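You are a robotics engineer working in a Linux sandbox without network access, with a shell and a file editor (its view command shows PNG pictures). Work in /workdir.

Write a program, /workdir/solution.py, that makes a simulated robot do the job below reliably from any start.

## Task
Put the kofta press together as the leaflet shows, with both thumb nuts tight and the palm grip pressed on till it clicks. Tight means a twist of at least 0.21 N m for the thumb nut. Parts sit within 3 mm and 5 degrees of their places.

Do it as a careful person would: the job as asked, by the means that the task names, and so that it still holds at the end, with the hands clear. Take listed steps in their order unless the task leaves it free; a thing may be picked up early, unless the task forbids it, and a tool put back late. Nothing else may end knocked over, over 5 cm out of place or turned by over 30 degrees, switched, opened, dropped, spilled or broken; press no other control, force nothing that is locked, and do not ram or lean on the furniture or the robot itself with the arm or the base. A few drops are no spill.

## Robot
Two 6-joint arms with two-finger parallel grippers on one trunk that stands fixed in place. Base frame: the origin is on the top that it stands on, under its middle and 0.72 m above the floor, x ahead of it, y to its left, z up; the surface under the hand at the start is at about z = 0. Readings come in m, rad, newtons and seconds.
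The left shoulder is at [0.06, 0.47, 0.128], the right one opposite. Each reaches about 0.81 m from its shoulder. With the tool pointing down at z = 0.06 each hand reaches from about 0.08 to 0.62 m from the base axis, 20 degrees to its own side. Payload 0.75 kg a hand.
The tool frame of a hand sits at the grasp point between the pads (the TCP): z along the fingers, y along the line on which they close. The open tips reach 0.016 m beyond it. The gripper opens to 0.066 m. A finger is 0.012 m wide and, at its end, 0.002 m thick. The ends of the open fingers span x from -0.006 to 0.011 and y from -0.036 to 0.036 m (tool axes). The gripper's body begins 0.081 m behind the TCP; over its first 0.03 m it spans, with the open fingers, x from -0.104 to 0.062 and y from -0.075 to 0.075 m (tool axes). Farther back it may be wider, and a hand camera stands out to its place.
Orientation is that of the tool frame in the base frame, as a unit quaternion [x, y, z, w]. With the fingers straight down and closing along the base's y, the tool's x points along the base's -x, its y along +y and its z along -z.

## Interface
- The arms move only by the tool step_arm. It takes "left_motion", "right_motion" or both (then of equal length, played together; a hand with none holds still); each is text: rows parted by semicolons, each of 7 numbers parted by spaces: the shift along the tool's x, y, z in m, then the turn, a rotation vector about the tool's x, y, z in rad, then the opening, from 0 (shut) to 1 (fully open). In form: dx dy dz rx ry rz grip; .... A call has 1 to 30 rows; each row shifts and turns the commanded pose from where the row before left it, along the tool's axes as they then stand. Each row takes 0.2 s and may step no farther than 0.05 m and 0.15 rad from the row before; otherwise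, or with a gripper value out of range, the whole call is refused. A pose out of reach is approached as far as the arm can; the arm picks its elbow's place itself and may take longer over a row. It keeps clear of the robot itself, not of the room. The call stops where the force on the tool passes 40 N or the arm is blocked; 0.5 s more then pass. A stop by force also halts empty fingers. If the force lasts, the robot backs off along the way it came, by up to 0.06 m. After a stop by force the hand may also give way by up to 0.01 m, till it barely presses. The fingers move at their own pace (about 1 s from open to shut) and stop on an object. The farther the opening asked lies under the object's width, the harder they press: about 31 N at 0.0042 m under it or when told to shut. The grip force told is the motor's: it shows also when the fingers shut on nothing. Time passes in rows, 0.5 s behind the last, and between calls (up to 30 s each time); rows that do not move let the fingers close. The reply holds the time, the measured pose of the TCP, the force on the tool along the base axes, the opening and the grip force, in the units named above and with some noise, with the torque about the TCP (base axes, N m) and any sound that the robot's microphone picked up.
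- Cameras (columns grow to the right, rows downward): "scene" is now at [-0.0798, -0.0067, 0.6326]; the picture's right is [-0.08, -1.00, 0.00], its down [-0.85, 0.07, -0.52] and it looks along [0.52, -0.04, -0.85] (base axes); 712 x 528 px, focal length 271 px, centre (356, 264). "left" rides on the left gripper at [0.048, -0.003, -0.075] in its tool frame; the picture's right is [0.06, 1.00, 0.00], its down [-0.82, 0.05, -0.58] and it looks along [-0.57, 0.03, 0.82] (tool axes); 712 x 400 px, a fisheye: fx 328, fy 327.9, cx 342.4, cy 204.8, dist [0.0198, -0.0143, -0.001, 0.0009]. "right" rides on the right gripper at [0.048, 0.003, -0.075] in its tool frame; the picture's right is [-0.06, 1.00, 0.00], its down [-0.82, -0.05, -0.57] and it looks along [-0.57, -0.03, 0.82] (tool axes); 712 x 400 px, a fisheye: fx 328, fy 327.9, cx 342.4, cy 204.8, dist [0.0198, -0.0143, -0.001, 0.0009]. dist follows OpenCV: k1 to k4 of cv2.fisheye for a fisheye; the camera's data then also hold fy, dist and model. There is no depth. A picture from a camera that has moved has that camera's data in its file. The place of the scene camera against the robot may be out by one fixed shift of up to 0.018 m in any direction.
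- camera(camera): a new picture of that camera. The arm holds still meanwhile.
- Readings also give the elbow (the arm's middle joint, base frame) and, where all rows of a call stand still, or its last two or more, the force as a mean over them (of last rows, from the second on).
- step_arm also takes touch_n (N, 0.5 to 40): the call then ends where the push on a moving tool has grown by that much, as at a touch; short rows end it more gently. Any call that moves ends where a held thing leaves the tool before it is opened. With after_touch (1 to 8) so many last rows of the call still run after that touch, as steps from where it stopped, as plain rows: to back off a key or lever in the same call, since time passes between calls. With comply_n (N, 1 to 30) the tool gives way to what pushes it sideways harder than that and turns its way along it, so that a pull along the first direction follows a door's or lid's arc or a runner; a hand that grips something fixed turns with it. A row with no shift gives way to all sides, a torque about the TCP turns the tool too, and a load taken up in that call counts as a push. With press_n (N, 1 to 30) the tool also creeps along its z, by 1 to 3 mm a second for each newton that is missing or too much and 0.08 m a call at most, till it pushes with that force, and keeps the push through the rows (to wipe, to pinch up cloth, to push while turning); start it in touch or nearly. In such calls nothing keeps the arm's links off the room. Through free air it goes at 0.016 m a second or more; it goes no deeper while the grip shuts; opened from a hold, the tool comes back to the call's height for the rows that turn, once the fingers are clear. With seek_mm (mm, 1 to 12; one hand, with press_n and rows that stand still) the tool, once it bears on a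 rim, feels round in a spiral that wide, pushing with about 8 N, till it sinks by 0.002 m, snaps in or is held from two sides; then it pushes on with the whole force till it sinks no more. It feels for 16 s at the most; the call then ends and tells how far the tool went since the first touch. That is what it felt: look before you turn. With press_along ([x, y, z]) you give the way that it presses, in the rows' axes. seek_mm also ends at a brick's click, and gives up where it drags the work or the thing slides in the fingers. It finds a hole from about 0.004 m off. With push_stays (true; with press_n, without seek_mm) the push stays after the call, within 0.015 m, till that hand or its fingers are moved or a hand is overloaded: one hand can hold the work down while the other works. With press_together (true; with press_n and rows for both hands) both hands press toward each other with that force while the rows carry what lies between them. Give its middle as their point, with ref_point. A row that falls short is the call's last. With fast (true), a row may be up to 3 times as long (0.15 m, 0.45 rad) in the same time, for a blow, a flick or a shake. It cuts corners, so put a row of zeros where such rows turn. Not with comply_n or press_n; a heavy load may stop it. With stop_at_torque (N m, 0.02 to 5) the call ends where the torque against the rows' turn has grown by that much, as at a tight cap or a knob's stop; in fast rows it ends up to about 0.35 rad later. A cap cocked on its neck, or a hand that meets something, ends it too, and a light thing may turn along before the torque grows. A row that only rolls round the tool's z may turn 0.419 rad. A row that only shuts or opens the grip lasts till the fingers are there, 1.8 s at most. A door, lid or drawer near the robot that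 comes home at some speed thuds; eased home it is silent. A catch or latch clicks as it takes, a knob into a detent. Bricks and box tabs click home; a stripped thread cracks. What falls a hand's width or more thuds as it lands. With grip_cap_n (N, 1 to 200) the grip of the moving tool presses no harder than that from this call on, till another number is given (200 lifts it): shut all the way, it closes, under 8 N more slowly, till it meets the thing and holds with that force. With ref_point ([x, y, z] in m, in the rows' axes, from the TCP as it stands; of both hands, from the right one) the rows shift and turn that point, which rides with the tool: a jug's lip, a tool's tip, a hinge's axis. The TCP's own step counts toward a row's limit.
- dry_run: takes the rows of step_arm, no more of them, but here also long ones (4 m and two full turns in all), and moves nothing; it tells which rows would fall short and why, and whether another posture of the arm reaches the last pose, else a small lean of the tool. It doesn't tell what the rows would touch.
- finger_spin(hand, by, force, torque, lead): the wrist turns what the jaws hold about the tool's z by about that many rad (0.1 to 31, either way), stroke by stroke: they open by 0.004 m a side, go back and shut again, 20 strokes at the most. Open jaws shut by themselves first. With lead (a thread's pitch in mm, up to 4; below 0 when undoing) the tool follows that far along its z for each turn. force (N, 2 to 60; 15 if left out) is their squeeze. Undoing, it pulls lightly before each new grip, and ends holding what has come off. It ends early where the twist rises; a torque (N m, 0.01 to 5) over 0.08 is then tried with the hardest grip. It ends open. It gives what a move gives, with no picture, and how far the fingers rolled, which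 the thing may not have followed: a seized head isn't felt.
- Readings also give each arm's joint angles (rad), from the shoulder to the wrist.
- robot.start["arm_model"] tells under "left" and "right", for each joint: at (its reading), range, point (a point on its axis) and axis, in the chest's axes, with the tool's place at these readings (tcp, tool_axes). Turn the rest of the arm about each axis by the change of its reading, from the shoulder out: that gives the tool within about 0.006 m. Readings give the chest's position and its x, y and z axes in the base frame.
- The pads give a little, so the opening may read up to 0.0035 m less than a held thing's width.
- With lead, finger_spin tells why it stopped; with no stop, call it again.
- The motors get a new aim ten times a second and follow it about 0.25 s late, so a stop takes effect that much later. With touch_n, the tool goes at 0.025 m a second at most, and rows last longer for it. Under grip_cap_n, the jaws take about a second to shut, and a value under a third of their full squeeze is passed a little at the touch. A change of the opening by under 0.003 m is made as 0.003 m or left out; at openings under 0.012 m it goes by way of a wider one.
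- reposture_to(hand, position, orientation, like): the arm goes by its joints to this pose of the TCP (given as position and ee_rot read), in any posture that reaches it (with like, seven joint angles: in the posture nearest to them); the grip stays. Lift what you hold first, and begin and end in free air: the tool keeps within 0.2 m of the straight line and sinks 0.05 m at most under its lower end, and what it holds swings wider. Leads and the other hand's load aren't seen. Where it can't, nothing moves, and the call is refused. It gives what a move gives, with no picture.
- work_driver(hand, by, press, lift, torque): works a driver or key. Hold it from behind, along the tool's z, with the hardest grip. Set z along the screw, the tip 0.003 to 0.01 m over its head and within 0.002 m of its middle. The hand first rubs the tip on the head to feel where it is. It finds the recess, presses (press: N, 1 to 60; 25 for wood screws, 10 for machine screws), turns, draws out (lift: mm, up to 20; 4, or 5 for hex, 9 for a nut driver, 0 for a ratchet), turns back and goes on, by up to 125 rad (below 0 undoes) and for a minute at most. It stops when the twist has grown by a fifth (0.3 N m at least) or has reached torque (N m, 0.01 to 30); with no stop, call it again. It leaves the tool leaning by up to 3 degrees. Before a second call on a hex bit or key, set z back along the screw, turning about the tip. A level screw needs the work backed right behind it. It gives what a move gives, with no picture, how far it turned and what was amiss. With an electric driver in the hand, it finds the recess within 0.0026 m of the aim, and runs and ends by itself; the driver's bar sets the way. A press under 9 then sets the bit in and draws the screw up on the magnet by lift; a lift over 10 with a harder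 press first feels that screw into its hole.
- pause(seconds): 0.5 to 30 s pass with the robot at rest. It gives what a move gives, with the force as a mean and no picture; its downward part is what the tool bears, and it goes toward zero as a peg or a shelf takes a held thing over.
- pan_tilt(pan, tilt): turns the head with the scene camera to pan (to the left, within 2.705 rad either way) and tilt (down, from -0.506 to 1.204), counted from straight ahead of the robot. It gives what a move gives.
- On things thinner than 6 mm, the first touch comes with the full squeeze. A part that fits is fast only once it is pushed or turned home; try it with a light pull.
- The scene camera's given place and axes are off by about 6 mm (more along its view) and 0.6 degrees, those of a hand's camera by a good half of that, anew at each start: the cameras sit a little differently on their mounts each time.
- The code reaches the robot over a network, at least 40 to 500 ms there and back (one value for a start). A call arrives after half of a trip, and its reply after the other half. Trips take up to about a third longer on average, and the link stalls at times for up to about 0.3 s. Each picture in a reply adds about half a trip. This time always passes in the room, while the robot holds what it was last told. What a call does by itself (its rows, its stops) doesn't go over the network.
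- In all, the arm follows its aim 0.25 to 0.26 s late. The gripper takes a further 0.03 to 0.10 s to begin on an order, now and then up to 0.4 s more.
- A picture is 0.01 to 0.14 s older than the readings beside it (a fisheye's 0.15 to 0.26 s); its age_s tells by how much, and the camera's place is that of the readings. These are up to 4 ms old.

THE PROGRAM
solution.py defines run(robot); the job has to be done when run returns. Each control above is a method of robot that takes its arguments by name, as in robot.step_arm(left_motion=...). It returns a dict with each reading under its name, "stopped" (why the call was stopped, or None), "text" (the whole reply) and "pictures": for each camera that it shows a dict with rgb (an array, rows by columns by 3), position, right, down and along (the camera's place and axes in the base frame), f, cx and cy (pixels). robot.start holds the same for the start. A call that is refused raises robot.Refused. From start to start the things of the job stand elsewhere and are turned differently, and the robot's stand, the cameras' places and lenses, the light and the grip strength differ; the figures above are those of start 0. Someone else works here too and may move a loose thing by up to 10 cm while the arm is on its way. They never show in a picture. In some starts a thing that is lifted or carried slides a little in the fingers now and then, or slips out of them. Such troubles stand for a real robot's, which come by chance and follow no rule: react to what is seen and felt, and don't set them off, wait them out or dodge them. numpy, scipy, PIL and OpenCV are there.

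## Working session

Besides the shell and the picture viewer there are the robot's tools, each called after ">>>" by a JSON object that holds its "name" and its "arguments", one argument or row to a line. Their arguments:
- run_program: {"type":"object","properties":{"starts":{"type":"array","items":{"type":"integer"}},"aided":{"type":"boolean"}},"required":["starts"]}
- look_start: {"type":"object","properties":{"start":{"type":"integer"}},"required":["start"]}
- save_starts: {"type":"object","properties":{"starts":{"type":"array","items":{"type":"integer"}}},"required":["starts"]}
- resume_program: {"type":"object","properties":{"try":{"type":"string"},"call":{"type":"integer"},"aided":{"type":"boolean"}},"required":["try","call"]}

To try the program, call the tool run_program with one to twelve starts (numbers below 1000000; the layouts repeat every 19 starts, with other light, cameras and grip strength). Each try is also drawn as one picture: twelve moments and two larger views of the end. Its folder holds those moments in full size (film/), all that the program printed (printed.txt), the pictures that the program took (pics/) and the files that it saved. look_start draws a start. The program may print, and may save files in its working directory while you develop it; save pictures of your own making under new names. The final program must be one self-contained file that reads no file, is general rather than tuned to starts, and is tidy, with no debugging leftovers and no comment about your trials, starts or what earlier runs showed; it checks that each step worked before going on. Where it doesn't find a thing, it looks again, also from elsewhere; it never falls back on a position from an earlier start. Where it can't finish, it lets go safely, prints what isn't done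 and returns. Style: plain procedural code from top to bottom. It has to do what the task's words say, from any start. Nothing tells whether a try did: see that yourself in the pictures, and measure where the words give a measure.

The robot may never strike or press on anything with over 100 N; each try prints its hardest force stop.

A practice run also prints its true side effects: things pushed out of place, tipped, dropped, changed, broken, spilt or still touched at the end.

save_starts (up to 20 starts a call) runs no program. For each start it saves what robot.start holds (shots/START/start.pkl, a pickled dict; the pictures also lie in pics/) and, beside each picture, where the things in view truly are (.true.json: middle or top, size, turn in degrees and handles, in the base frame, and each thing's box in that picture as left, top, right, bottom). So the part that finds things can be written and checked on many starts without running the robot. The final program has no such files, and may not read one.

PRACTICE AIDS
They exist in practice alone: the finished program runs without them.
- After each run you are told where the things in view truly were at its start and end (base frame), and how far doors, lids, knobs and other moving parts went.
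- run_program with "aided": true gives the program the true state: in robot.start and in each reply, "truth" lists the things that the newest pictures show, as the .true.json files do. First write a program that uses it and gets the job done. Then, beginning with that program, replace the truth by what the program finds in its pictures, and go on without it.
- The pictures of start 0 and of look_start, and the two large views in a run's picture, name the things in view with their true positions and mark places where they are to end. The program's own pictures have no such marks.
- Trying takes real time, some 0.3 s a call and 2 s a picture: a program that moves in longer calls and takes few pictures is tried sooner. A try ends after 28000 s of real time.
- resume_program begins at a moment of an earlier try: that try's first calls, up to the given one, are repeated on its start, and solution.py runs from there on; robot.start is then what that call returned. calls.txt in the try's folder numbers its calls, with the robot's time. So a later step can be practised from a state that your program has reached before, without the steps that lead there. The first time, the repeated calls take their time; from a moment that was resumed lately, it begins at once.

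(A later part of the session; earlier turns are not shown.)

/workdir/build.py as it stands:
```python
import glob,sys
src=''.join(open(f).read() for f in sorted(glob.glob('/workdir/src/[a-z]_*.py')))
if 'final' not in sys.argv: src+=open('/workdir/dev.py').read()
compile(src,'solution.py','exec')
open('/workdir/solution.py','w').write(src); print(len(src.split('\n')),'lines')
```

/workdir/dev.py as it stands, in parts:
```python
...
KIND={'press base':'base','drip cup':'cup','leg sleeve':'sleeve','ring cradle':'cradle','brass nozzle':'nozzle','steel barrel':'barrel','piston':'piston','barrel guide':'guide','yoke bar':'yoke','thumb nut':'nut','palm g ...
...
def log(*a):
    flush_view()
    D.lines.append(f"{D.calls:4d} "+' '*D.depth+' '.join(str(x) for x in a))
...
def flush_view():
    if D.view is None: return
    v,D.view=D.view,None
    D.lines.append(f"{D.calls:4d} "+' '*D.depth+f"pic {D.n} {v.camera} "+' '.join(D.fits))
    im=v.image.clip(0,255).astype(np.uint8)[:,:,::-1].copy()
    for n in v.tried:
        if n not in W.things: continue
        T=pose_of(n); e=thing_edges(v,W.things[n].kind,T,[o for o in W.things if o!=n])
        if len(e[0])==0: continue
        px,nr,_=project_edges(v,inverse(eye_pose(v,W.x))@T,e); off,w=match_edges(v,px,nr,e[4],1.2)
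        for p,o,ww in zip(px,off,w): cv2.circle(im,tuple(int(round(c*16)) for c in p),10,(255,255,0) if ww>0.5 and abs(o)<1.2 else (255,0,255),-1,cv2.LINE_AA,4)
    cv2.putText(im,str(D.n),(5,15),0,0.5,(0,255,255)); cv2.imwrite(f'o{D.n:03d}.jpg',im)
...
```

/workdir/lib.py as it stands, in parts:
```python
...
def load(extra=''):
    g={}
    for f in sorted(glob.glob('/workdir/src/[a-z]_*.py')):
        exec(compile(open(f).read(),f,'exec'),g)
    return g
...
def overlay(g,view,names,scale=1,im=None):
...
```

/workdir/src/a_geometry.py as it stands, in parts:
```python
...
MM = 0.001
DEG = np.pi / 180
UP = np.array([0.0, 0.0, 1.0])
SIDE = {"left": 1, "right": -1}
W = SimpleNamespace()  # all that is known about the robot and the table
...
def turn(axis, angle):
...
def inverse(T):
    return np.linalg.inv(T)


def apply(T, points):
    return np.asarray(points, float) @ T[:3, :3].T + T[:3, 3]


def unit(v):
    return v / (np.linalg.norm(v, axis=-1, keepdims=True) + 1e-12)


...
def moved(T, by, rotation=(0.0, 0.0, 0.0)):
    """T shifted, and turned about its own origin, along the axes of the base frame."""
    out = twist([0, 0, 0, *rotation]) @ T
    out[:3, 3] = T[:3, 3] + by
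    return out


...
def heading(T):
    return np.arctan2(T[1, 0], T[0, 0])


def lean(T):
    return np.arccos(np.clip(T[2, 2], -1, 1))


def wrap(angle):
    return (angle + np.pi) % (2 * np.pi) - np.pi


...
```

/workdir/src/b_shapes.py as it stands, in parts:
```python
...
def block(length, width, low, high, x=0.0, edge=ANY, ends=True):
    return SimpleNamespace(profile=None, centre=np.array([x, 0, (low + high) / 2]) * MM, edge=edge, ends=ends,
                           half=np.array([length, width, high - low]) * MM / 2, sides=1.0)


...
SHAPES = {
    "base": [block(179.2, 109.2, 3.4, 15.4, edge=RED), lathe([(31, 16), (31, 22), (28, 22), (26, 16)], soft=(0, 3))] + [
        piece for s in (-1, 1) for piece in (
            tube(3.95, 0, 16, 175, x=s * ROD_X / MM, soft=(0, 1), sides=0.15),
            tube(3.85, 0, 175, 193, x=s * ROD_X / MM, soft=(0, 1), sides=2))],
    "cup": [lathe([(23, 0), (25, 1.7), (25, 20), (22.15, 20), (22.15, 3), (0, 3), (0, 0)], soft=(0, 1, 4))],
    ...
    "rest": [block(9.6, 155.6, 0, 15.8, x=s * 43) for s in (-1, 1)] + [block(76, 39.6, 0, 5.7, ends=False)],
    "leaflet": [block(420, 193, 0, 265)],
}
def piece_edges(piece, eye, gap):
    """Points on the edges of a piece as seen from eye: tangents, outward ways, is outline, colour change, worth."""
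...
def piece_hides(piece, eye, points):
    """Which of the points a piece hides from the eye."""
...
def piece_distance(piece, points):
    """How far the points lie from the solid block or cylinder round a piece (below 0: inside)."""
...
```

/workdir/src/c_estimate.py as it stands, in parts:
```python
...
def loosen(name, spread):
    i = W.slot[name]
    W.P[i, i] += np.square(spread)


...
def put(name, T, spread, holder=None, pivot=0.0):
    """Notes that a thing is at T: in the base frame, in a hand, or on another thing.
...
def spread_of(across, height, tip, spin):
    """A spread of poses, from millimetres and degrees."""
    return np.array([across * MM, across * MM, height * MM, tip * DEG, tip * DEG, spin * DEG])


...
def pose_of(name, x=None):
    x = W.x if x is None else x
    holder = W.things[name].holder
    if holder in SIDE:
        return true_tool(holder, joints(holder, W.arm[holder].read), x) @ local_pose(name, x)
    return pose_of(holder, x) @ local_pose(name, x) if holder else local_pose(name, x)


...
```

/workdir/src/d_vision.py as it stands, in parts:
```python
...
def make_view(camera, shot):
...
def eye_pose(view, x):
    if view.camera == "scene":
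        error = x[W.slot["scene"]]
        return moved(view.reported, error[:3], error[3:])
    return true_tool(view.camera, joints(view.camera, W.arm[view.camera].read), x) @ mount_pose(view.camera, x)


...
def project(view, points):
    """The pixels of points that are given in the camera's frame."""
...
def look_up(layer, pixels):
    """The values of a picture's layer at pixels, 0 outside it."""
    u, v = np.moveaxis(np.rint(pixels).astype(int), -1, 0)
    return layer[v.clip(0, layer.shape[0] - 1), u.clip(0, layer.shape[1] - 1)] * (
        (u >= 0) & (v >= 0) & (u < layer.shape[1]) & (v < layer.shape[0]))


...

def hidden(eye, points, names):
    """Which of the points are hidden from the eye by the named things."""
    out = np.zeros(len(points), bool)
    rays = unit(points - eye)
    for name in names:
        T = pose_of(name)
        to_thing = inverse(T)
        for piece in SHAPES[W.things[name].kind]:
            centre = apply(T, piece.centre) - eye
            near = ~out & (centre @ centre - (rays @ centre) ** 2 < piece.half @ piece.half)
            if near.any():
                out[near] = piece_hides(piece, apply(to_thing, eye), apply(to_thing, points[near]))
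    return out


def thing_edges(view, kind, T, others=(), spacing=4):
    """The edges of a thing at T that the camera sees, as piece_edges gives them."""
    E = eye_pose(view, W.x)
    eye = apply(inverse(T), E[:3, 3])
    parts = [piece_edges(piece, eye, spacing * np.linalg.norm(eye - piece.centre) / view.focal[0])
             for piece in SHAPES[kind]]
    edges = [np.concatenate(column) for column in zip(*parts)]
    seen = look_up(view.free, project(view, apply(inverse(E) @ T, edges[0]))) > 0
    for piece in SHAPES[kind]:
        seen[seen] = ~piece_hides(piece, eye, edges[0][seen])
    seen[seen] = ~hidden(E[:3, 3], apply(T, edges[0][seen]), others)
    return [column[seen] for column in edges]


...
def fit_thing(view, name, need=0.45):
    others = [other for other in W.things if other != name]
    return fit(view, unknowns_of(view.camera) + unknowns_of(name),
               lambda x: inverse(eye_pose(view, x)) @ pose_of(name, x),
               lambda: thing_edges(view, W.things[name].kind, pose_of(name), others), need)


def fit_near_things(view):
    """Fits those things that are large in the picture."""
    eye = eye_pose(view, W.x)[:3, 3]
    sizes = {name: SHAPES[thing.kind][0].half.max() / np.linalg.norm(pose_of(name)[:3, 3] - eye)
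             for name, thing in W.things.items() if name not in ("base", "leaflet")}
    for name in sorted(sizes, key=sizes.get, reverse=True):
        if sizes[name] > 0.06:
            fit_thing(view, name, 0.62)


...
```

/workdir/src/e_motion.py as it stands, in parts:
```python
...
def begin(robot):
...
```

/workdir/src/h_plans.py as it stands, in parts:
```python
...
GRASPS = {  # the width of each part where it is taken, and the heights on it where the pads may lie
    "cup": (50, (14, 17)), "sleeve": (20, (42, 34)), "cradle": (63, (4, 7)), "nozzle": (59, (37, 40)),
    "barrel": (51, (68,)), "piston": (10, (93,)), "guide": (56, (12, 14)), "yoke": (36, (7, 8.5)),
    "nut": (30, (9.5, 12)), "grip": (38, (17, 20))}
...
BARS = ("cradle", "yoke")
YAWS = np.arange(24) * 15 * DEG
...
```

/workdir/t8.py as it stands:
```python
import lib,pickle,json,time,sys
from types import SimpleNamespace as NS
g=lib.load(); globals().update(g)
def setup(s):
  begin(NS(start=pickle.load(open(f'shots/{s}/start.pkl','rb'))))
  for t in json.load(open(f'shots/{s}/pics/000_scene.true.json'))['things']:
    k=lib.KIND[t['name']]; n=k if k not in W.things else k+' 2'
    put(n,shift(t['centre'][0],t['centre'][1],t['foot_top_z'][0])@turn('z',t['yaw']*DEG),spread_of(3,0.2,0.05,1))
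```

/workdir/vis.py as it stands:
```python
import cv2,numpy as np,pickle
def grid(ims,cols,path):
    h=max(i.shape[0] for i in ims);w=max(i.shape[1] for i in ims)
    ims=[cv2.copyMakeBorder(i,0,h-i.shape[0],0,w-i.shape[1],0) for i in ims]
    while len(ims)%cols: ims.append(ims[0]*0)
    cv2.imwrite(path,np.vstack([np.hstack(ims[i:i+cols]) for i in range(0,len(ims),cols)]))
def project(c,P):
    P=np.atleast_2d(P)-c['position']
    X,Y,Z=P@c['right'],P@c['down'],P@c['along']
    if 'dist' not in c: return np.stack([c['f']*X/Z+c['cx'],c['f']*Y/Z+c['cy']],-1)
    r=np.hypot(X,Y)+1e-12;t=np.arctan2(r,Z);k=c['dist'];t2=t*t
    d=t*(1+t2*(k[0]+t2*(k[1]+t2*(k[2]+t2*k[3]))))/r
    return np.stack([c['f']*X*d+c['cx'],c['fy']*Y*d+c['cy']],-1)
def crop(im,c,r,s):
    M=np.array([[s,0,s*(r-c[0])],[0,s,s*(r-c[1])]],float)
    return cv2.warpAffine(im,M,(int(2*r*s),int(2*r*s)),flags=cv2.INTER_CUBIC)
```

```bash
cd /workdir && python - <<'E'
p='src/b_shapes.py'; s=open(p).read()
s=s.replace('"leaflet": [block(420, 193, 0, 265)],','"leaflet": [block(50, 420, 0, 282, x=25)],')
open(p,'w').write(s)
p='src/d_vision.py'; s=open(p).read()
s=s.replace('def thing_edges(view, kind, T, others=(), spacing=4):','def thing_edges(view, kind, T, others=()):')
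s=s.replace('''    parts = [piece_edges(piece, eye, spacing * np.linalg.norm(eye - piece.centre) / view.focal[0])
             for piece in SHAPES[kind]]''','''    parts = [piece_edges(piece, eye, min(4 * MM, 4 * np.linalg.norm(eye - piece.centre) / view.focal[0]))
             for piece in SHAPES[kind]]''')
a=s.index('def hidden('); b=s.index('def thing_edges')
s=s[:a]+'''def hidden(eye, points, things):
    """Which of the points are hidden from the eye by the things (pose, pieces)."""
    out = np.zeros(len(points), bool)
    rays = unit(points - eye)
    for T, pieces in things:
        to_thing = inverse(T)
        for piece in pieces:
            centre = apply(T, piece.centre) - eye
            near = ~out & (centre @ centre - (rays @ centre) ** 2 < piece.half @ piece.half)
            if near.any():
                out[near] = piece_hides(piece, apply(to_thing, eye), apply(to_thing, points[near]))
    return out


def solids(without=()):
    """The poses and pieces of all things but the named ones."""
    return [(pose_of(name), SHAPES[thing.kind]) for name, thing in W.things.items() if name not in without]


'''+s[b:]
s=s.replace('''    others = [other for other in W.things if other != name]
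''','''    others = solids([name])
''')
s=s.replace('''def fit_near_things(''','''def best_fit(view, name, guesses, need=0.45):
    """Fits a thing from each guess and keeps the best fit, if it is good enough. Returns its share of edges found.

    A guess is a handicap, and the arguments of put or else a spread that is added to that of the present estimate.
    """
    before = W.x, W.P, W.things, W.slot
    best = -np.inf, 0.0, before
    for handicap, guess in guesses:
        if best[0] < 0.85 - handicap:
            W.x, W.P, W.things, W.slot = (part.copy() for part in before)
            if isinstance(guess, tuple):
                put(name, *guess)
            else:
                loosen(name, guess)
            share = fit_thing(view, name, need) or 0.0
            if share >= need and share - handicap > best[0]:
                best = share - handicap, share, (W.x, W.P, W.things, W.slot)
    W.x, W.P, W.things, W.slot = best[2]
    return best[1]


def fit_near_things(''')
open(p,'w').write(s)
for p in ('dev.py','lib.py'):
    s=open(p).read()
    s=s.replace("[o for o in W.things if o!=n]","solids([n])" if p=='dev.py' else "g['solids']([n])"); open(p,'w').write(s)
E
cat > src/g_search.py <<'E'
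# ---------------------------------------------------------------- finding things

CELL = 2.5 * MM
GROUND = np.stack([*np.mgrid[-0.15:1.1:CELL, -0.85:0.85:CELL], np.zeros((500, 680))], -1)
COLOURS = {  # the logarithms of red over green, blue over green and brightness, less the table's; and their spreads
    "table": ((-0.02, 0.0, 0.0), (0.06, 0.06, 0.17)), "steel": ((0.0, 0.03, -0.5), (0.07, 0.07, 0.22)),
    "red": ((0.86, 0.16, -0.24), (0.14, 0.07, 0.3)), "wood": ((0.39, -0.09, -0.05), (0.06, 0.06, 0.35)),
    "white": ((0.17, 0.19, 0.36), (0.06, 0.06, 0.25)), "black": ((0.14, 0.21, -0.55), (0.06, 0.06, 0.25)),
    "brass": ((0.42, -0.52, -0.3), (0.13, 0.17, 0.45)), "brown": ((0.52, 0.1, -0.3), (0.09, 0.06, 0.3))}
LOOKS = {  # the colour of each thing, and the tilts at which it can come to rest; the largest things first
    "base": ("red", (0,)), "leaflet": ("white", (20,)), "board": ("wood", (0,)), "rest": ("wood", (0,)),
    "cradle": ("white", (0,)), "yoke": ("red", (0,)), "nozzle": ("brass", (0, 57, 180)),
    "guide": ("black", (0, 90, 180)), "piston": ("white", (0, 99.6)), "cup": ("white", (0, 90, 180)),
    "grip": ("brown", (0, 48, 180)), "nut": ("brass", (0, 90, 180)), "sleeve": ("black", (0, 90)),
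    "barrel": ("steel", (0, 90))}
NAMES = [name for kind in LOOKS for name in ((kind, kind + " 2") if kind in ("nut", "sleeve") else (kind,))]
SHIFTED = np.array([4 * MM, 4 * MM, 0, 0, 0, 3 * DEG])
TIPPED = np.array([5 * MM, 5 * MM, 5 * MM, 6 * DEG, 6 * DEG, 4 * DEG])


def colour_maps(view):
    """For each colour, how likely the camera sees it where it looks at each point of the table's plane."""
    if not hasattr(view, "colours"):
        view.eye = eye_pose(view, W.x)
        local = apply(inverse(view.eye), GROUND)
        pixels = project(view, local).astype(np.float32)
        seen = (look_up(view.free, pixels) > 0) & (local[..., 2] > 0.02)
        logs = np.log(cv2.remap(view.image, pixels, None, cv2.INTER_LINEAR) + 8)
        table = np.median(logs[seen & (np.abs(GROUND[..., 0] - 0.3) < 0.28) & (np.abs(GROUND[..., 1]) < 0.5)], 0)
        tone = (logs - table) @ np.array([[1, 0, 1 / 3], [-1, -1, 1 / 3], [0, 1, 1 / 3]], np.float32)
        odds = {colour: (1 + (((tone - np.float32(mean)) / np.float32(spread)) ** 2).sum(-1) / 4) ** -4
                for colour, (mean, spread) in COLOURS.items()}
        total = sum(odds.values()) + 0.001
        view.colours = {colour: odd / total * seen for colour, odd in odds.items()}
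    return view.colours


def shadow(view, kind, T):
    """The patch of the ground that a thing hides, without its thin rods: the first cell, and a mask."""
    eye, pieces = view.eye[:3, 3], [piece for piece in SHAPES[kind] if piece.half[:2].max() > 6 * MM]
    signs = np.array(list(itertools.product((-1, 1), repeat=3)))
    corners = apply(T, np.vstack([piece.centre + signs * piece.half for piece in pieces]))
    cast = eye + (corners - eye) * eye[2] / (eye[2] - corners[:, 2:]).clip(0.03)
    cells = ((cast - GROUND[0, 0])[:, :2] / CELL).astype(int)
    low = (cells.min(0) - 4).clip(0, np.array(GROUND.shape[:2]) - 2)
    high = np.maximum(cells.max(0) + 5, low + 2)
    patch = GROUND[low[0]:high[0], low[1]:high[1]]
    mask = hidden(eye, patch.reshape(-1, 3) - UP * 2 * MM, [(T, pieces)])
    return low, mask.reshape(patch.shape[:2]).astype(np.uint8)


def resting(kind, tilt, yaw):
    """The pose of a thing that rests at a tilt, its middle over the origin."""
    T = turn("z", yaw) @ turn("y", tilt * DEG)
    if SHAPES[kind][0].profile is None:
        return moved(T, -apply(T, middle_of(kind)) * [1, 1, 0])
    r, z = np.vstack([piece.profile for piece in SHAPES[kind] if piece.profile is not None]).T
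    lowest = (z * T[2, 2] - r * np.sin(tilt * DEG)).min() if tilt else 0.0
    return moved(T, -apply(T, middle_of(kind)) * [1, 1, 0] - UP * lowest)


def middle_of(kind):
    return SHAPES[kind][0].centre


def centre_of(name):
    return apply(pose_of(name), middle_of(W.things[name].kind))


def floors_under(kind, point):
    """The heights of the surfaces that a thing near point may rest on."""
    floors, reach = {0.0}, (0.05 if kind in BARS else 0.02) if kind in GRASPS else -1
    for name, height in (("board", 12 * MM), ("base", 16 * MM), ("rest", 16 * MM)):
        if name in W.things and any(piece_distance(piece, apply(inverse(pose_of(name)), point * [1, 1, 0] + UP * 0.01))
                                    < reach for piece in SHAPES[name]):
            floors.add(height)
    return floors


def lay_on(view, paint, kind, T, reach):
    """Shifts a thing by up to reach cells, to where it covers the most of the paint and least paint lies round it."""
    low, mask = shadow(view, kind, T)
    rim = cv2.dilate(mask, np.ones((7, 7))) - cv2.dilate(mask, np.ones((3, 3)))
    template = (mask / (mask.sum() + 10) - 0.6 * rim / (rim.sum() + 10)).astype(np.float32)
    window = cv2.getRectSubPix(paint, tuple(np.add(mask.shape, 2 * reach)[::-1].tolist()),
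                               tuple((low + (np.array(mask.shape) - 1) / 2)[::-1].tolist()))
    _, score, _, spot = cv2.minMaxLoc(cv2.matchTemplate(window, template, cv2.TM_CCORR))
    way = (np.array(spot[::-1]) - reach) * CELL * (1 - apply(T, middle_of(kind))[2] / view.eye[2, 3])
    return score, moved(T, [*way, 0])


def guesses_for(view, name, within):
    """Poses in which a thing would explain a patch of its colour, each with how well it does, the best first."""
    kind = name.split()[0]
    colour, tilts = LOOKS[kind]
    paint = (colour_maps(view)[colour] * within).astype(np.float32)
    for other, thing in W.things.items():
        if other != name and (LOOKS[thing.kind][0] == colour or kind == "barrel") and thing.holder not in SIDE:
            low, mask = shadow(view, thing.kind, pose_of(other))
            paint[low[0]:low[0] + mask.shape[0], low[1]:low[1] + mask.shape[1]] *= 1 - cv2.dilate(mask, np.ones((5, 5)))
    size = int(SHAPES[kind][0].half.max() / CELL)
    blurred, eye, guesses = cv2.blur(paint, (size + 2,) * 2), view.eye[:3, 3], []
    blurred -= 0.7 * cv2.blur(paint, (5 * size,) * 2)
    for _ in range(2 if size > 30 else 6):
        _, height, _, cell = cv2.minMaxLoc(blurred)
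        if height < 0.08:
            break
        cv2.circle(blurred, cell, 2 * size + 4, 0, -1)
        spot = GROUND[cell[::-1]]
        for tilt in tilts:
            is_round = tilt % 180 == 0 and kind in GRASPS and kind not in BARS
            for floor in floors_under(kind, spot):
                poses = [resting(kind, tilt, yaw) for yaw in ([0.0] if is_round else YAWS)]
                over = spot + (eye - spot) * (floor + apply(poses[0], middle_of(kind))[2]) / eye[2]
                score, T = max((lay_on(view, paint, kind, moved(T, [*over[:2], floor]), size + 6) for T in poses),
                               key=lambda laid: laid[0])
                score, T = max((lay_on(view, paint, kind, moved(T, 0, UP * more * DEG), 4)
                                for more in ([0] if is_round else (-5, 0, 5))), key=lambda laid: laid[0])
                if floor in floors_under(kind, apply(T, middle_of(kind))):
                    guesses.append((score - 0.1 * (tilt != tilts[0]), T))
    return sorted(guesses, key=lambda guess: -guess[0])


def find(view, name, within=True, need=0.55):
    """Looks for a thing in a picture, in all the ways that it can rest. Returns the share of its edges found."""
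    guesses = guesses_for(view, name, within)[:10]
    across = 10 if name in ("barrel", "leaflet") else 4
    return best_fit(view, name, [(0.8 * (guesses[0][0] - score), (T, spread_of(across, 0.3, 0.1, 3)))
                                 for score, T in guesses if score > 0.2], need)


E
cat > t9.py <<'E'
exec(open('t8.py').read())
import vis
HALF=dict(base=96.5,cup=10,sleeve=25,cradle=4,nozzle=22,barrel=40,piston=66,guide=8.5,yoke=4,nut=7,grip=13.5,rest=8,board=22,leaflet=132)
ims=[]
for s in map(int,sys.argv[1:]):
    st=pickle.load(open(f'shots/{s}/start.pkl','rb')); begin(NS(start=st)); v=make_view('scene',st['pictures']['scene']); t0=time.time()
    tr=json.load(open(f'shots/{s}/pics/000_scene.true.json'))['things']; out=[]
    for n in NAMES:
        gs=guesses_for(v,n,True); sh=find(v,n); k=n.split()[0]
        if not sh: out.append(f'{n}:MISS({gs[0][0] if gs else 0:.2f})'); continue
        T=pose_of(n); c=apply(T,[0,0,HALF[k]*MM]); ts=[t for t in tr if lib.KIND[t['name']]==k]
        if not ts: out.append(n+':FALSE'); continue
        t=min(ts,key=lambda t:np.linalg.norm(c-t['centre'])); e=(c-t['centre'])/MM
        if k=='base': e0=e
        dy=(heading(T)/DEG-t['yaw']+90)%180-90 if k in('base','board','rest','cradle','yoke') else 0
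        bad=np.linalg.norm(e-e0)>12 or abs(lean(T)/DEG-t['tilt'])>10 or abs(dy)>5
        if k=='leaflet': bad=abs(wrap(heading(T)-t['yaw']*DEG-np.pi/2))>0.1 or np.linalg.norm((pose_of(n)[:3,3]+0.096*np.r_[np.cos(heading(T)),np.sin(heading(T)),0]-t['centre'])[:2]/MM-e0[:2])>20
        if bad or gs[0][0]<0.45: out.append(f"{n}:{'BAD' if bad else ''}{gs[0][0]:.2f}/{sh:.2f}"+(f"{np.rint(e-e0)}t{lean(T)/DEG:.0f}y{dy:.0f}" if bad else ''))
    print(s,f'{time.time()-t0:.0f}s',' '.join(out),flush=True)
    cv2.imwrite(f'v/s{s}.png',lib.overlay(g,v,list(W.things)))
E
export OMP_NUM_THREADS=1; (python t9.py 0 1 2 3 4 5 6 7 8 9 > a.txt 2>&1 & python t9.py 10 11 12 13 14 15 16 17 18 > b.txt 2>&1; wait); cat a.txt b.txt
```

```text
0 13s leaflet:MISS(0.57) rest:MISS(0.40) cradle:BAD0.89/0.86[ 14.  11. -16.]t0y3 yoke:MISS(0.69) grip:BAD0.64/0.55[431. 134.  -1.]t180y0 sleeve:MISS(0.71) sleeve 2:MISS(0.71) barrel:0.44/0.68
1 16s leaflet:MISS(0.66) rest:MISS(0.43) cradle:MISS(0.67) yoke:BAD0.68/0.73[ 16.  12. -16.]t0y3 sleeve:BAD0.68/0.57[309.  90.  -0.]t0y0 sleeve 2:MISS(0.68) barrel:BAD0.47/0.61[ 92. 181.  -0.]t0y0
2 13s leaflet:MISS(0.77) cradle:MISS(0.54) yoke:BAD0.89/0.80[ 12.   6. -16.]t0y1 grip:BAD0.61/0.77[419. 395.  -1.]t0y0 sleeve:BAD0.70/0.57[ 247. -505.  -16.]t90y0 sleeve 2:BAD0.69/0.61[159. 197. -16.]t90y0 barrel:MISS(0.47)
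3 14s leaflet:MISS(0.48) board:MISS(0.87) rest:MISS(0.55) cradle:MISS(0.50) yoke:BAD0.80/0.74[ 14.   0. -16.]t0y-2 sleeve:BAD0.68/0.56[ 75. 213.  -1.]t0y0 sleeve 2:BAD0.68/0.56[ 103. -449.  -16.]t90y0 barrel:0.43/0.76
4 13s leaflet:MISS(0.50) rest:MISS(0.43) cradle:MISS(0.59) yoke:MISS(0.32) nozzle:BAD0.93/0.82[17.  4. -1.]t57y0 cup:BAD0.85/0.83[-13.   1.  15.]t90y0 grip:BAD0.57/0.77[ 77. 360.   2.]t48y0 nut 2:BAD0.48/0.58[-368. -380.    8.]t90y0 sleeve:MISS(0.70) sleeve 2:MISS(0.70) barrel:MISS(0.36)
5 18s leaflet:MISS(0.48) rest:MISS(0.48) cradle:BAD0.85/0.83[ 16.  12. -16.]t0y-1 yoke:BAD0.88/0.68[ 16.  11. -16.]t0y-1 piston:BAD0.75/0.59[-82. 104. -53.]t100y0 cup:BAD0.78/0.64[196. 387.  -1.]t180y0 sleeve:MISS(0.67) sleeve 2:MISS(0.67) barrel:MISS(0.38)
6 12s base:0.39/0.57 leaflet:MISS(0.49) rest:MISS(0.37) cradle:MISS(0.58) yoke:BAD0.70/0.74[ 17.   8. -17.]t0y-1 grip:BAD0.66/0.74[ 8. -6. -1.]t180y0 sleeve:BAD0.68/0.56[ 51. 222. -16.]t90y0 sleeve 2:MISS(0.68)
7 21s leaflet:MISS(0.58) rest:MISS(0.48) cradle:MISS(0.61) yoke:BAD0.84/0.73[  7.   3. -16.]t0y3 sleeve:MISS(0.69) sleeve 2:MISS(0.69) barrel:0.41/0.71
8 18s leaflet:MISS(0.58) rest:MISS(0.49) cradle:MISS(0.61) yoke:BAD0.69/0.59[ 10.  14. -16.]t0y-2 nozzle:BAD0.89/0.72[ 8.  7. 11.]t57y0 grip:BAD0.55/0.75[ 3. -4.  2.]t48y0 sleeve:MISS(0.73) sleeve 2:MISS(0.73)
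9 15s leaflet:MISS(0.59) board:MISS(0.89) rest:MISS(0.55) cradle:MISS(0.65) yoke:MISS(0.43) grip:BAD0.60/0.60[353. 336.  -1.]t180y0 sleeve:BAD0.68/0.69[-561.   26.  -16.]t90y0 sleeve 2:BAD0.68/0.57[-556. -438.  -16.]t90y0 barrel:BAD0.52/0.66[-113.  630.   -0.]t0y0
10 16s leaflet:MISS(0.59) board:MISS(0.87) rest:MISS(0.55) cradle:MISS(0.59) yoke:BAD0.88/0.78[ 16.   6. -16.]t0y2 nozzle:BAD0.93/0.66[15. 11. -1.]t57y0 piston:BAD0.73/0.55[-321.  435.  -53.]t100y0 grip:BAD0.62/0.59[465.  -7.   2.]t48y0 sleeve:MISS(0.71) sleeve 2:MISS(0.71) barrel:BAD0.36/0.59[-388.  701.  -15.]t90y0
11 12s leaflet:MISS(0.43) rest:MISS(0.51) cradle:MISS(0.57) yoke:BAD0.71/0.59[ 16.   3. -16.]t0y-3 sleeve:BAD0.67/0.70[-253. -837.   -1.]t0y0 sleeve 2:BAD0.67/0.58[-244. -846.  -16.]t90y0 barrel:0.42/0.60
12 15s leaflet:MISS(0.57) rest:MISS(0.33) cradle:BAD0.90/0.90[ 15.  10. -16.]t0y-0 yoke:BAD0.76/0.65[ 14.   8. -16.]t0y-0 grip:BAD0.60/0.58[131. 518.  -1.]t0y0 sleeve:BAD0.71/0.57[142. 264.  15.]t0y0 sleeve 2:MISS(0.71) barrel:MISS(0.42)
13 13s leaflet:MISS(0.49) rest:MISS(0.27) cradle:BAD0.87/0.89[ 13.   3. -16.]t0y1 yoke:BAD0.58/0.57[ 11.   1. -16.]t0y0 grip:BAD0.60/0.55[ 60. 155.  -1.]t0y0 nut 2:BAD0.50/0.58[-598.  430.    8.]t90y0 sleeve:MISS(0.69) sleeve 2:MISS(0.69) barrel:0.38/0.74
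14 16s leaflet:MISS(0.62) rest:MISS(0.51) cradle:MISS(0.60) yoke:BAD0.89/0.71[ 12.   5. -16.]t0y-2 grip:BAD0.62/0.69[417. 680.  -1.]t0y0 sleeve:MISS(0.70) sleeve 2:MISS(0.70) barrel:MISS(0.34)
15 13s leaflet:MISS(0.60) rest:MISS(0.51) cradle:MISS(0.60) yoke:BAD0.69/0.72[ 12.  -2. -16.]t0y2 sleeve:MISS(0.69) sleeve 2:MISS(0.69) barrel:BAD0.57/0.58[172. 205.  -1.]t0y0
16 17s leaflet:MISS(0.73) rest:MISS(0.53) cradle:MISS(0.56) yoke:BAD0.72/0.80[ 11.  10. -17.]t0y-1 sleeve:MISS(0.70) sleeve 2:MISS(0.70) barrel:BAD0.44/0.65[ 36.  15. -15.]t90y0
17 16s leaflet:MISS(0.66) rest:MISS(0.42) cradle:MISS(0.52) yoke:MISS(0.82) sleeve 2:BAD0.69/0.58[ 24. 155. -16.]t90y0 barrel:BAD0.37/0.63[ -3. -11. -15.]t90y0
18 23s leaflet:MISS(0.73) cradle:MISS(0.57) yoke:MISS(0.82) sleeve:MISS(0.70) sleeve 2:MISS(0.70) barrel:MISS(0.53)
```

```bash
cd /workdir; ls; wc -l src/*.py dev.py build.py; cat src/a_geometry.py src/b_shapes.py
```

```text
a.txt
b.txt
build.py
dev.py
explore1.py
explore2.py
lg.sh
lib.py
meas.py
old
pics
resume.py
runs
sh.py
shots
solution.py
src
start0
t1.py
t2.py
t3.py
t4.py
t5.py
t6.py
t7.py
t8.py
t9.py
v
vis.py
x1.py
   93 src/a_geometry.py
  143 src/b_shapes.py
  129 src/c_estimate.py
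  284 src/d_vision.py
  100 src/e_motion.py
  165 src/f_paths.py
  131 src/g_search.py
  166 src/h_plans.py
  152 src/i_skills.py
  111 src/j_drag.py
   37 src/k_job.py
   90 dev.py
    5 build.py
 1606 total
"""Assembles the kofta press.

The program keeps one Gaussian estimate of the arms' errors, the cameras' mounts and the places of all
things, and sharpens it by fitting the things' edges in each picture. Every part is then picked, measured
in the hand, and set down along a path that was checked against that estimate.
"""
import itertools
from types import SimpleNamespace

import cv2
import numpy as np
from scipy.spatial.transform import Rotation

MM = 0.001
DEG = np.pi / 180
UP = np.array([0.0, 0.0, 1.0])
SIDE = {"left": 1, "right": -1}
W = SimpleNamespace()  # all that is known about the robot and the table


class Trouble(Exception):
    """A step did not work out."""


# ---------------------------------------------------------------- poses (4 x 4 matrices)

def shift(x=0.0, y=0.0, z=0.0):
    T = np.eye(4)
    T[:3, 3] = x, y, z
    return T


def twist(v):
    """The pose with the shift v[:3] and the rotation vector v[3:]."""
    T = shift(*v[:3])
    T[:3, :3] = cv2.Rodrigues(np.array(v[3:], float))[0]
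    return T


def turn(axis, angle):
    i, j = {"x": (1, 2), "y": (2, 0), "z": (0, 1)}[axis]
    T = np.eye(4)
    T[i, i] = T[j, j] = np.cos(angle)
    T[j, i] = np.sin(angle)
    T[i, j] = -T[j, i]
    return T


def inverse(T):
    return np.linalg.inv(T)


def apply(T, points):
    return np.asarray(points, float) @ T[:3, :3].T + T[:3, 3]


def unit(v):
    return v / (np.linalg.norm(v, axis=-1, keepdims=True) + 1e-12)


def rotation_between(A, B):
    """The rotation vector, in the base frame, that turns pose A into pose B."""
    return Rotation.from_matrix(B[:3, :3] @ A[:3, :3].T).as_rotvec()


def moved(T, by, rotation=(0.0, 0.0, 0.0)):
    """T shifted, and turned about its own origin, along the axes of the base frame."""
    out = twist([0, 0, 0, *rotation]) @ T
    out[:3, 3] = T[:3, 3] + by
    return out


def blend(A, B, share):
    return moved(A, (B[:3, 3] - A[:3, 3]) * share, rotation_between(A, B) * share)


def heading(T):
    return np.arctan2(T[1, 0], T[0, 0])


def lean(T):
    return np.arccos(np.clip(T[2, 2], -1, 1))


def wrap(angle):
    return (angle + np.pi) % (2 * np.pi) - np.pi


def pointing(yaw, tilt=0.0):
    """A tool pointing down, its camera looking toward yaw, then tilted so that the fingers reach that way."""
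    return turn("z", yaw) @ turn("y", np.pi - tilt)


# ---------------------------------------------------------------- the things (sizes in mm)

ROD_X, ROD_TOP = 62 * MM, 193 * MM
ANY, RED = (0, 0, 0), (-0.8, 0.8, 0)  # how the colour changes across a piece's outline, going out


def lathe(profile, x=0.0, soft=(), sides=1.0):
    """A turned piece: (radius, height) corners, up the outside and down the inside.

    The corners numbered in soft show in a picture only where they are part of the outline. sides tells how much the
    straight outlines count there; those of polished steel are faint.
    """
    profile = np.array(profile, float) * MM
    low, high = profile[:, 1].min(), profile[:, 1].max()
    return SimpleNamespace(profile=profile, centre=np.array([x * MM, 0, (low + high) / 2]), edge=ANY,
                           half=np.array([profile[:, 0].max()] * 2 + [(high - low) / 2]), soft=soft, sides=sides)


def tube(outer, inner, low, high, **more):
    return lathe([(outer, low), (outer, high), (inner, high), (inner, low)], **more)


def block(length, width, low, high, x=0.0, edge=ANY, ends=True):
    return SimpleNamespace(profile=None, centre=np.array([x, 0, (low + high) / 2]) * MM, edge=edge, ends=ends,
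                           half=np.array([length, width, high - low]) * MM / 2, sides=1.0)


def bar(ring, bore):
    """The cradle and the yoke: a ring with two arms that end in eyes for the rods."""
    def eye(outer, inner, x):
        return lathe([(outer, 0), (outer, 8), (inner + 1.15, 8), (inner, 6.85), (inner, 0)], x, soft=(1, 2))

    reach = np.sqrt(ring ** 2 - 10.4 ** 2)
    return [eye(ring, bore, 0)] + [piece for s in (-1, 1) for piece in (
        eye(13, 4.6, s * ROD_X / MM), block(54.2 - reach, 20.8, 0, 8, x=s * (54.2 + reach) / 2, ends=False))]


SHAPES = {
    "base": [block(179.2, 109.2, 3.4, 15.4, edge=RED), lathe([(31, 16), (31, 22), (28, 22), (26, 16)], soft=(0, 3))] + [
        piece for s in (-1, 1) for piece in (
            tube(3.95, 0, 16, 175, x=s * ROD_X / MM, soft=(0, 1), sides=0.15),
            tube(3.85, 0, 175, 193, x=s * ROD_X / MM, soft=(0, 1), sides=2))],
    "cup": [lathe([(23, 0), (25, 1.7), (25, 20), (22.15, 20), (22.15, 3), (0, 3), (0, 0)], soft=(0, 1, 4))],
    "sleeve": [lathe([(9.9, 0), (9.9, 50), (5.7, 50), (4.6, 48.9), (4.6, 0)], soft=(1, 3))],
    "cradle": bar(31.5, 23.7),
    "nozzle": [lathe([(11.1, 0), (24.2, 25.6), (24.2, 28.1), (29.6, 28.1), (29.6, 44.1), (28.1, 44.1), (25.8, 38.7),
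                      (25.8, 32), (18.5, 32), (6, 0)], soft=(1, 2, 6, 7, 9))],
    "barrel": [tube(25.5, 23.7, 0, 80, sides=0.4)],
    "piston": [lathe([(21.2, 0), (22.7, 2.3), (22.7, 15.4), (0, 15.4), (0, 0)], soft=(0, 1)),
               tube(5, 0, 15.4, 120, soft=(0,), sides=0.3),
               lathe([(3.5, 120), (3.5, 128.8), (2.2, 132), (0, 132), (0, 120)], soft=(0, 1))],
    "guide": [lathe([(20.7, 0), (23, 2), (23, 7), (28, 7), (28, 17), (5.3, 17), (5.3, 0)], soft=(0, 1, 2, 3))],
    "yoke": bar(18, 5.45),
    "nut": [tube(15.15, 4, 4, 14)],
    "grip": [lathe([(9.7, 0), (17.6, 8.8), (19, 18.5), (15.5, 26), (0, 27), (0, 0)], soft=(0, 1, 2, 3))],
    "board": [block(239, 89.6, 0, 11.6), tube(33, 24.4, 12, 44, x=-70.8)],
    "rest": [block(9.6, 155.6, 0, 15.8, x=s * 43) for s in (-1, 1)] + [block(76, 39.6, 0, 5.7, ends=False)],
    "leaflet": [block(50, 420, 0, 282, x=25)],
}


def piece_edges(piece, eye, gap):
    """Points on the edges of a piece as seen from eye: tangents, outward ways, is outline, colour change, worth."""
    eye = eye - piece.centre * [1, 0, 0]
    lines = []

    def straight(a, b, out, outline):
        count = max(1, int(np.linalg.norm(b - a) / gap))
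        points = a + (b - a) * ((np.arange(count) + 0.5) / count)[:, None]
        lines.append((points, unit(b - a), out, outline, piece.sides))

    if piece.profile is None:
        axes, centre = np.eye(3), piece.centre * UP
        for along in range(3 if piece.ends else 1):
            i, j = (along + 1) % 3, (along + 2) % 3
            for a, b in itertools.product((-1, 1), repeat=2):
                middle = centre + piece.half * (a * axes[i] + b * axes[j])
                outline = a * (eye - middle)[i] * b * (eye - middle)[j] < 0
                straight(middle - piece.half * axes[along], middle + piece.half * axes[along],
                         a * axes[i] + b * axes[j], outline)
    else:
        corners = piece.profile
        sides = np.roll(corners, -1, 0) - corners
        normals = unit(sides[:, ::-1] * [1, -1])
        for k, (r, z) in enumerate(corners):
            if r > 0:
                angle = np.linspace(0, 2 * np.pi, max(10, int(2 * np.pi * r / gap)), endpoint=False)
                radial = np.stack([np.cos(angle), np.sin(angle), 0 * angle], 1)
                points = r * radial + z * UP
                a, b = (n[0] * radial + n[1] * UP for n in (normals[k - 1], normals[k]))
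                outline = (a * (eye - points)).sum(1) * (b * (eye - points)).sum(1) < 0
                shows = outline | (k not in piece.soft)
                lines.append((points[shows], np.cross(UP, radial[shows]), (a + b)[shows], outline[shows], 1.0))
            if sides[k, 1] > 0:
                cosine = (r + sides[k, 0] * (eye[2] - z) / sides[k, 1]) / (np.hypot(*eye[:2]) + 1e-9)
                for s in (-1, 1) if abs(cosine) < 1 else ():
                    angle = np.arctan2(eye[1], eye[0]) + s * np.arccos(cosine)
                    radial = np.array([np.cos(angle), np.sin(angle), 0])
                    start = r * radial + z * UP
                    straight(start, start + sides[k, 0] * radial + sides[k, 1] * UP, radial, True)
    points = np.vstack([line[0] for line in lines]) + piece.centre * [1, 0, 0]
    tangents, outward = (np.vstack([np.broadcast_to(line[i], line[0].shape) for line in lines]) for i in (1, 2))
    outline, worth = (np.concatenate([np.broadcast_to(line[i], len(line[0])) for line in lines]) for i in (3, 4))
    return points, tangents, outward, outline, np.outer(outline, piece.edge), worth * np.where(outline, 1, 0.4)


def piece_hides(piece, eye, points):
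    """Which of the points a piece hides from the eye."""
    ray = eye - points
    first = 0.6 * MM / np.linalg.norm(ray, axis=1)
    with np.errstate(divide="ignore", invalid="ignore"):
        if piece.profile is None:
            a, b = ((piece.centre + s * (piece.half - 0.1 * MM) - points) / ray for s in (-1, 1))
            return np.maximum(np.minimum(a, b).max(1), first) < np.minimum(np.maximum(a, b).min(1), 1)
        p = points - piece.centre * [1, 0, 0]
        hidden = np.zeros(len(points), bool)
        for (r0, z0), (r1, z1) in zip(piece.profile, np.roll(piece.profile, -1, 0)):
            if z0 == z1:
                t = (z0 - p[:, 2]) / ray[:, 2]
                r = np.hypot(*(p[:, :2] + t[:, None] * ray[:, :2]).T)
                hidden |= (t > first) & (t < 1) & (r > min(r0, r1)) & (r < max(r0, r1) - 0.1 * MM)
            elif r0 + r1 > 0:
                slope = (r1 - r0) / (z1 - z0)
                r, dr = r0 - np.sign(z1 - z0) * 0.1 * MM + slope * (p[:, 2] - z0), slope * ray[:, 2]
                a = (ray[:, :2] ** 2).sum(1) - dr ** 2
                b = (ray[:, :2] * p[:, :2]).sum(1) - r * dr
                root = np.sqrt(b * b - a * ((p[:, :2] ** 2).sum(1) - r ** 2))
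                for t in ((-b - root) / a, (-b + root) / a):
                    z = p[:, 2] + t * ray[:, 2]
                    hidden |= (t > first) & (t < 1) & (z > min(z0, z1)) & (z < max(z0, z1))
    return hidden


def piece_distance(piece, points):
    """How far the points lie from the solid block or cylinder round a piece (below 0: inside)."""
    d = np.abs(points - piece.centre)
    if piece.profile is None:
        d -= piece.half
    else:
        d = np.stack([np.hypot(d[..., 0], d[..., 1]), d[..., 2]], -1) - piece.half[1:]
    return np.linalg.norm(np.maximum(d, 0), axis=-1) + np.minimum(d.max(-1), 0)
```

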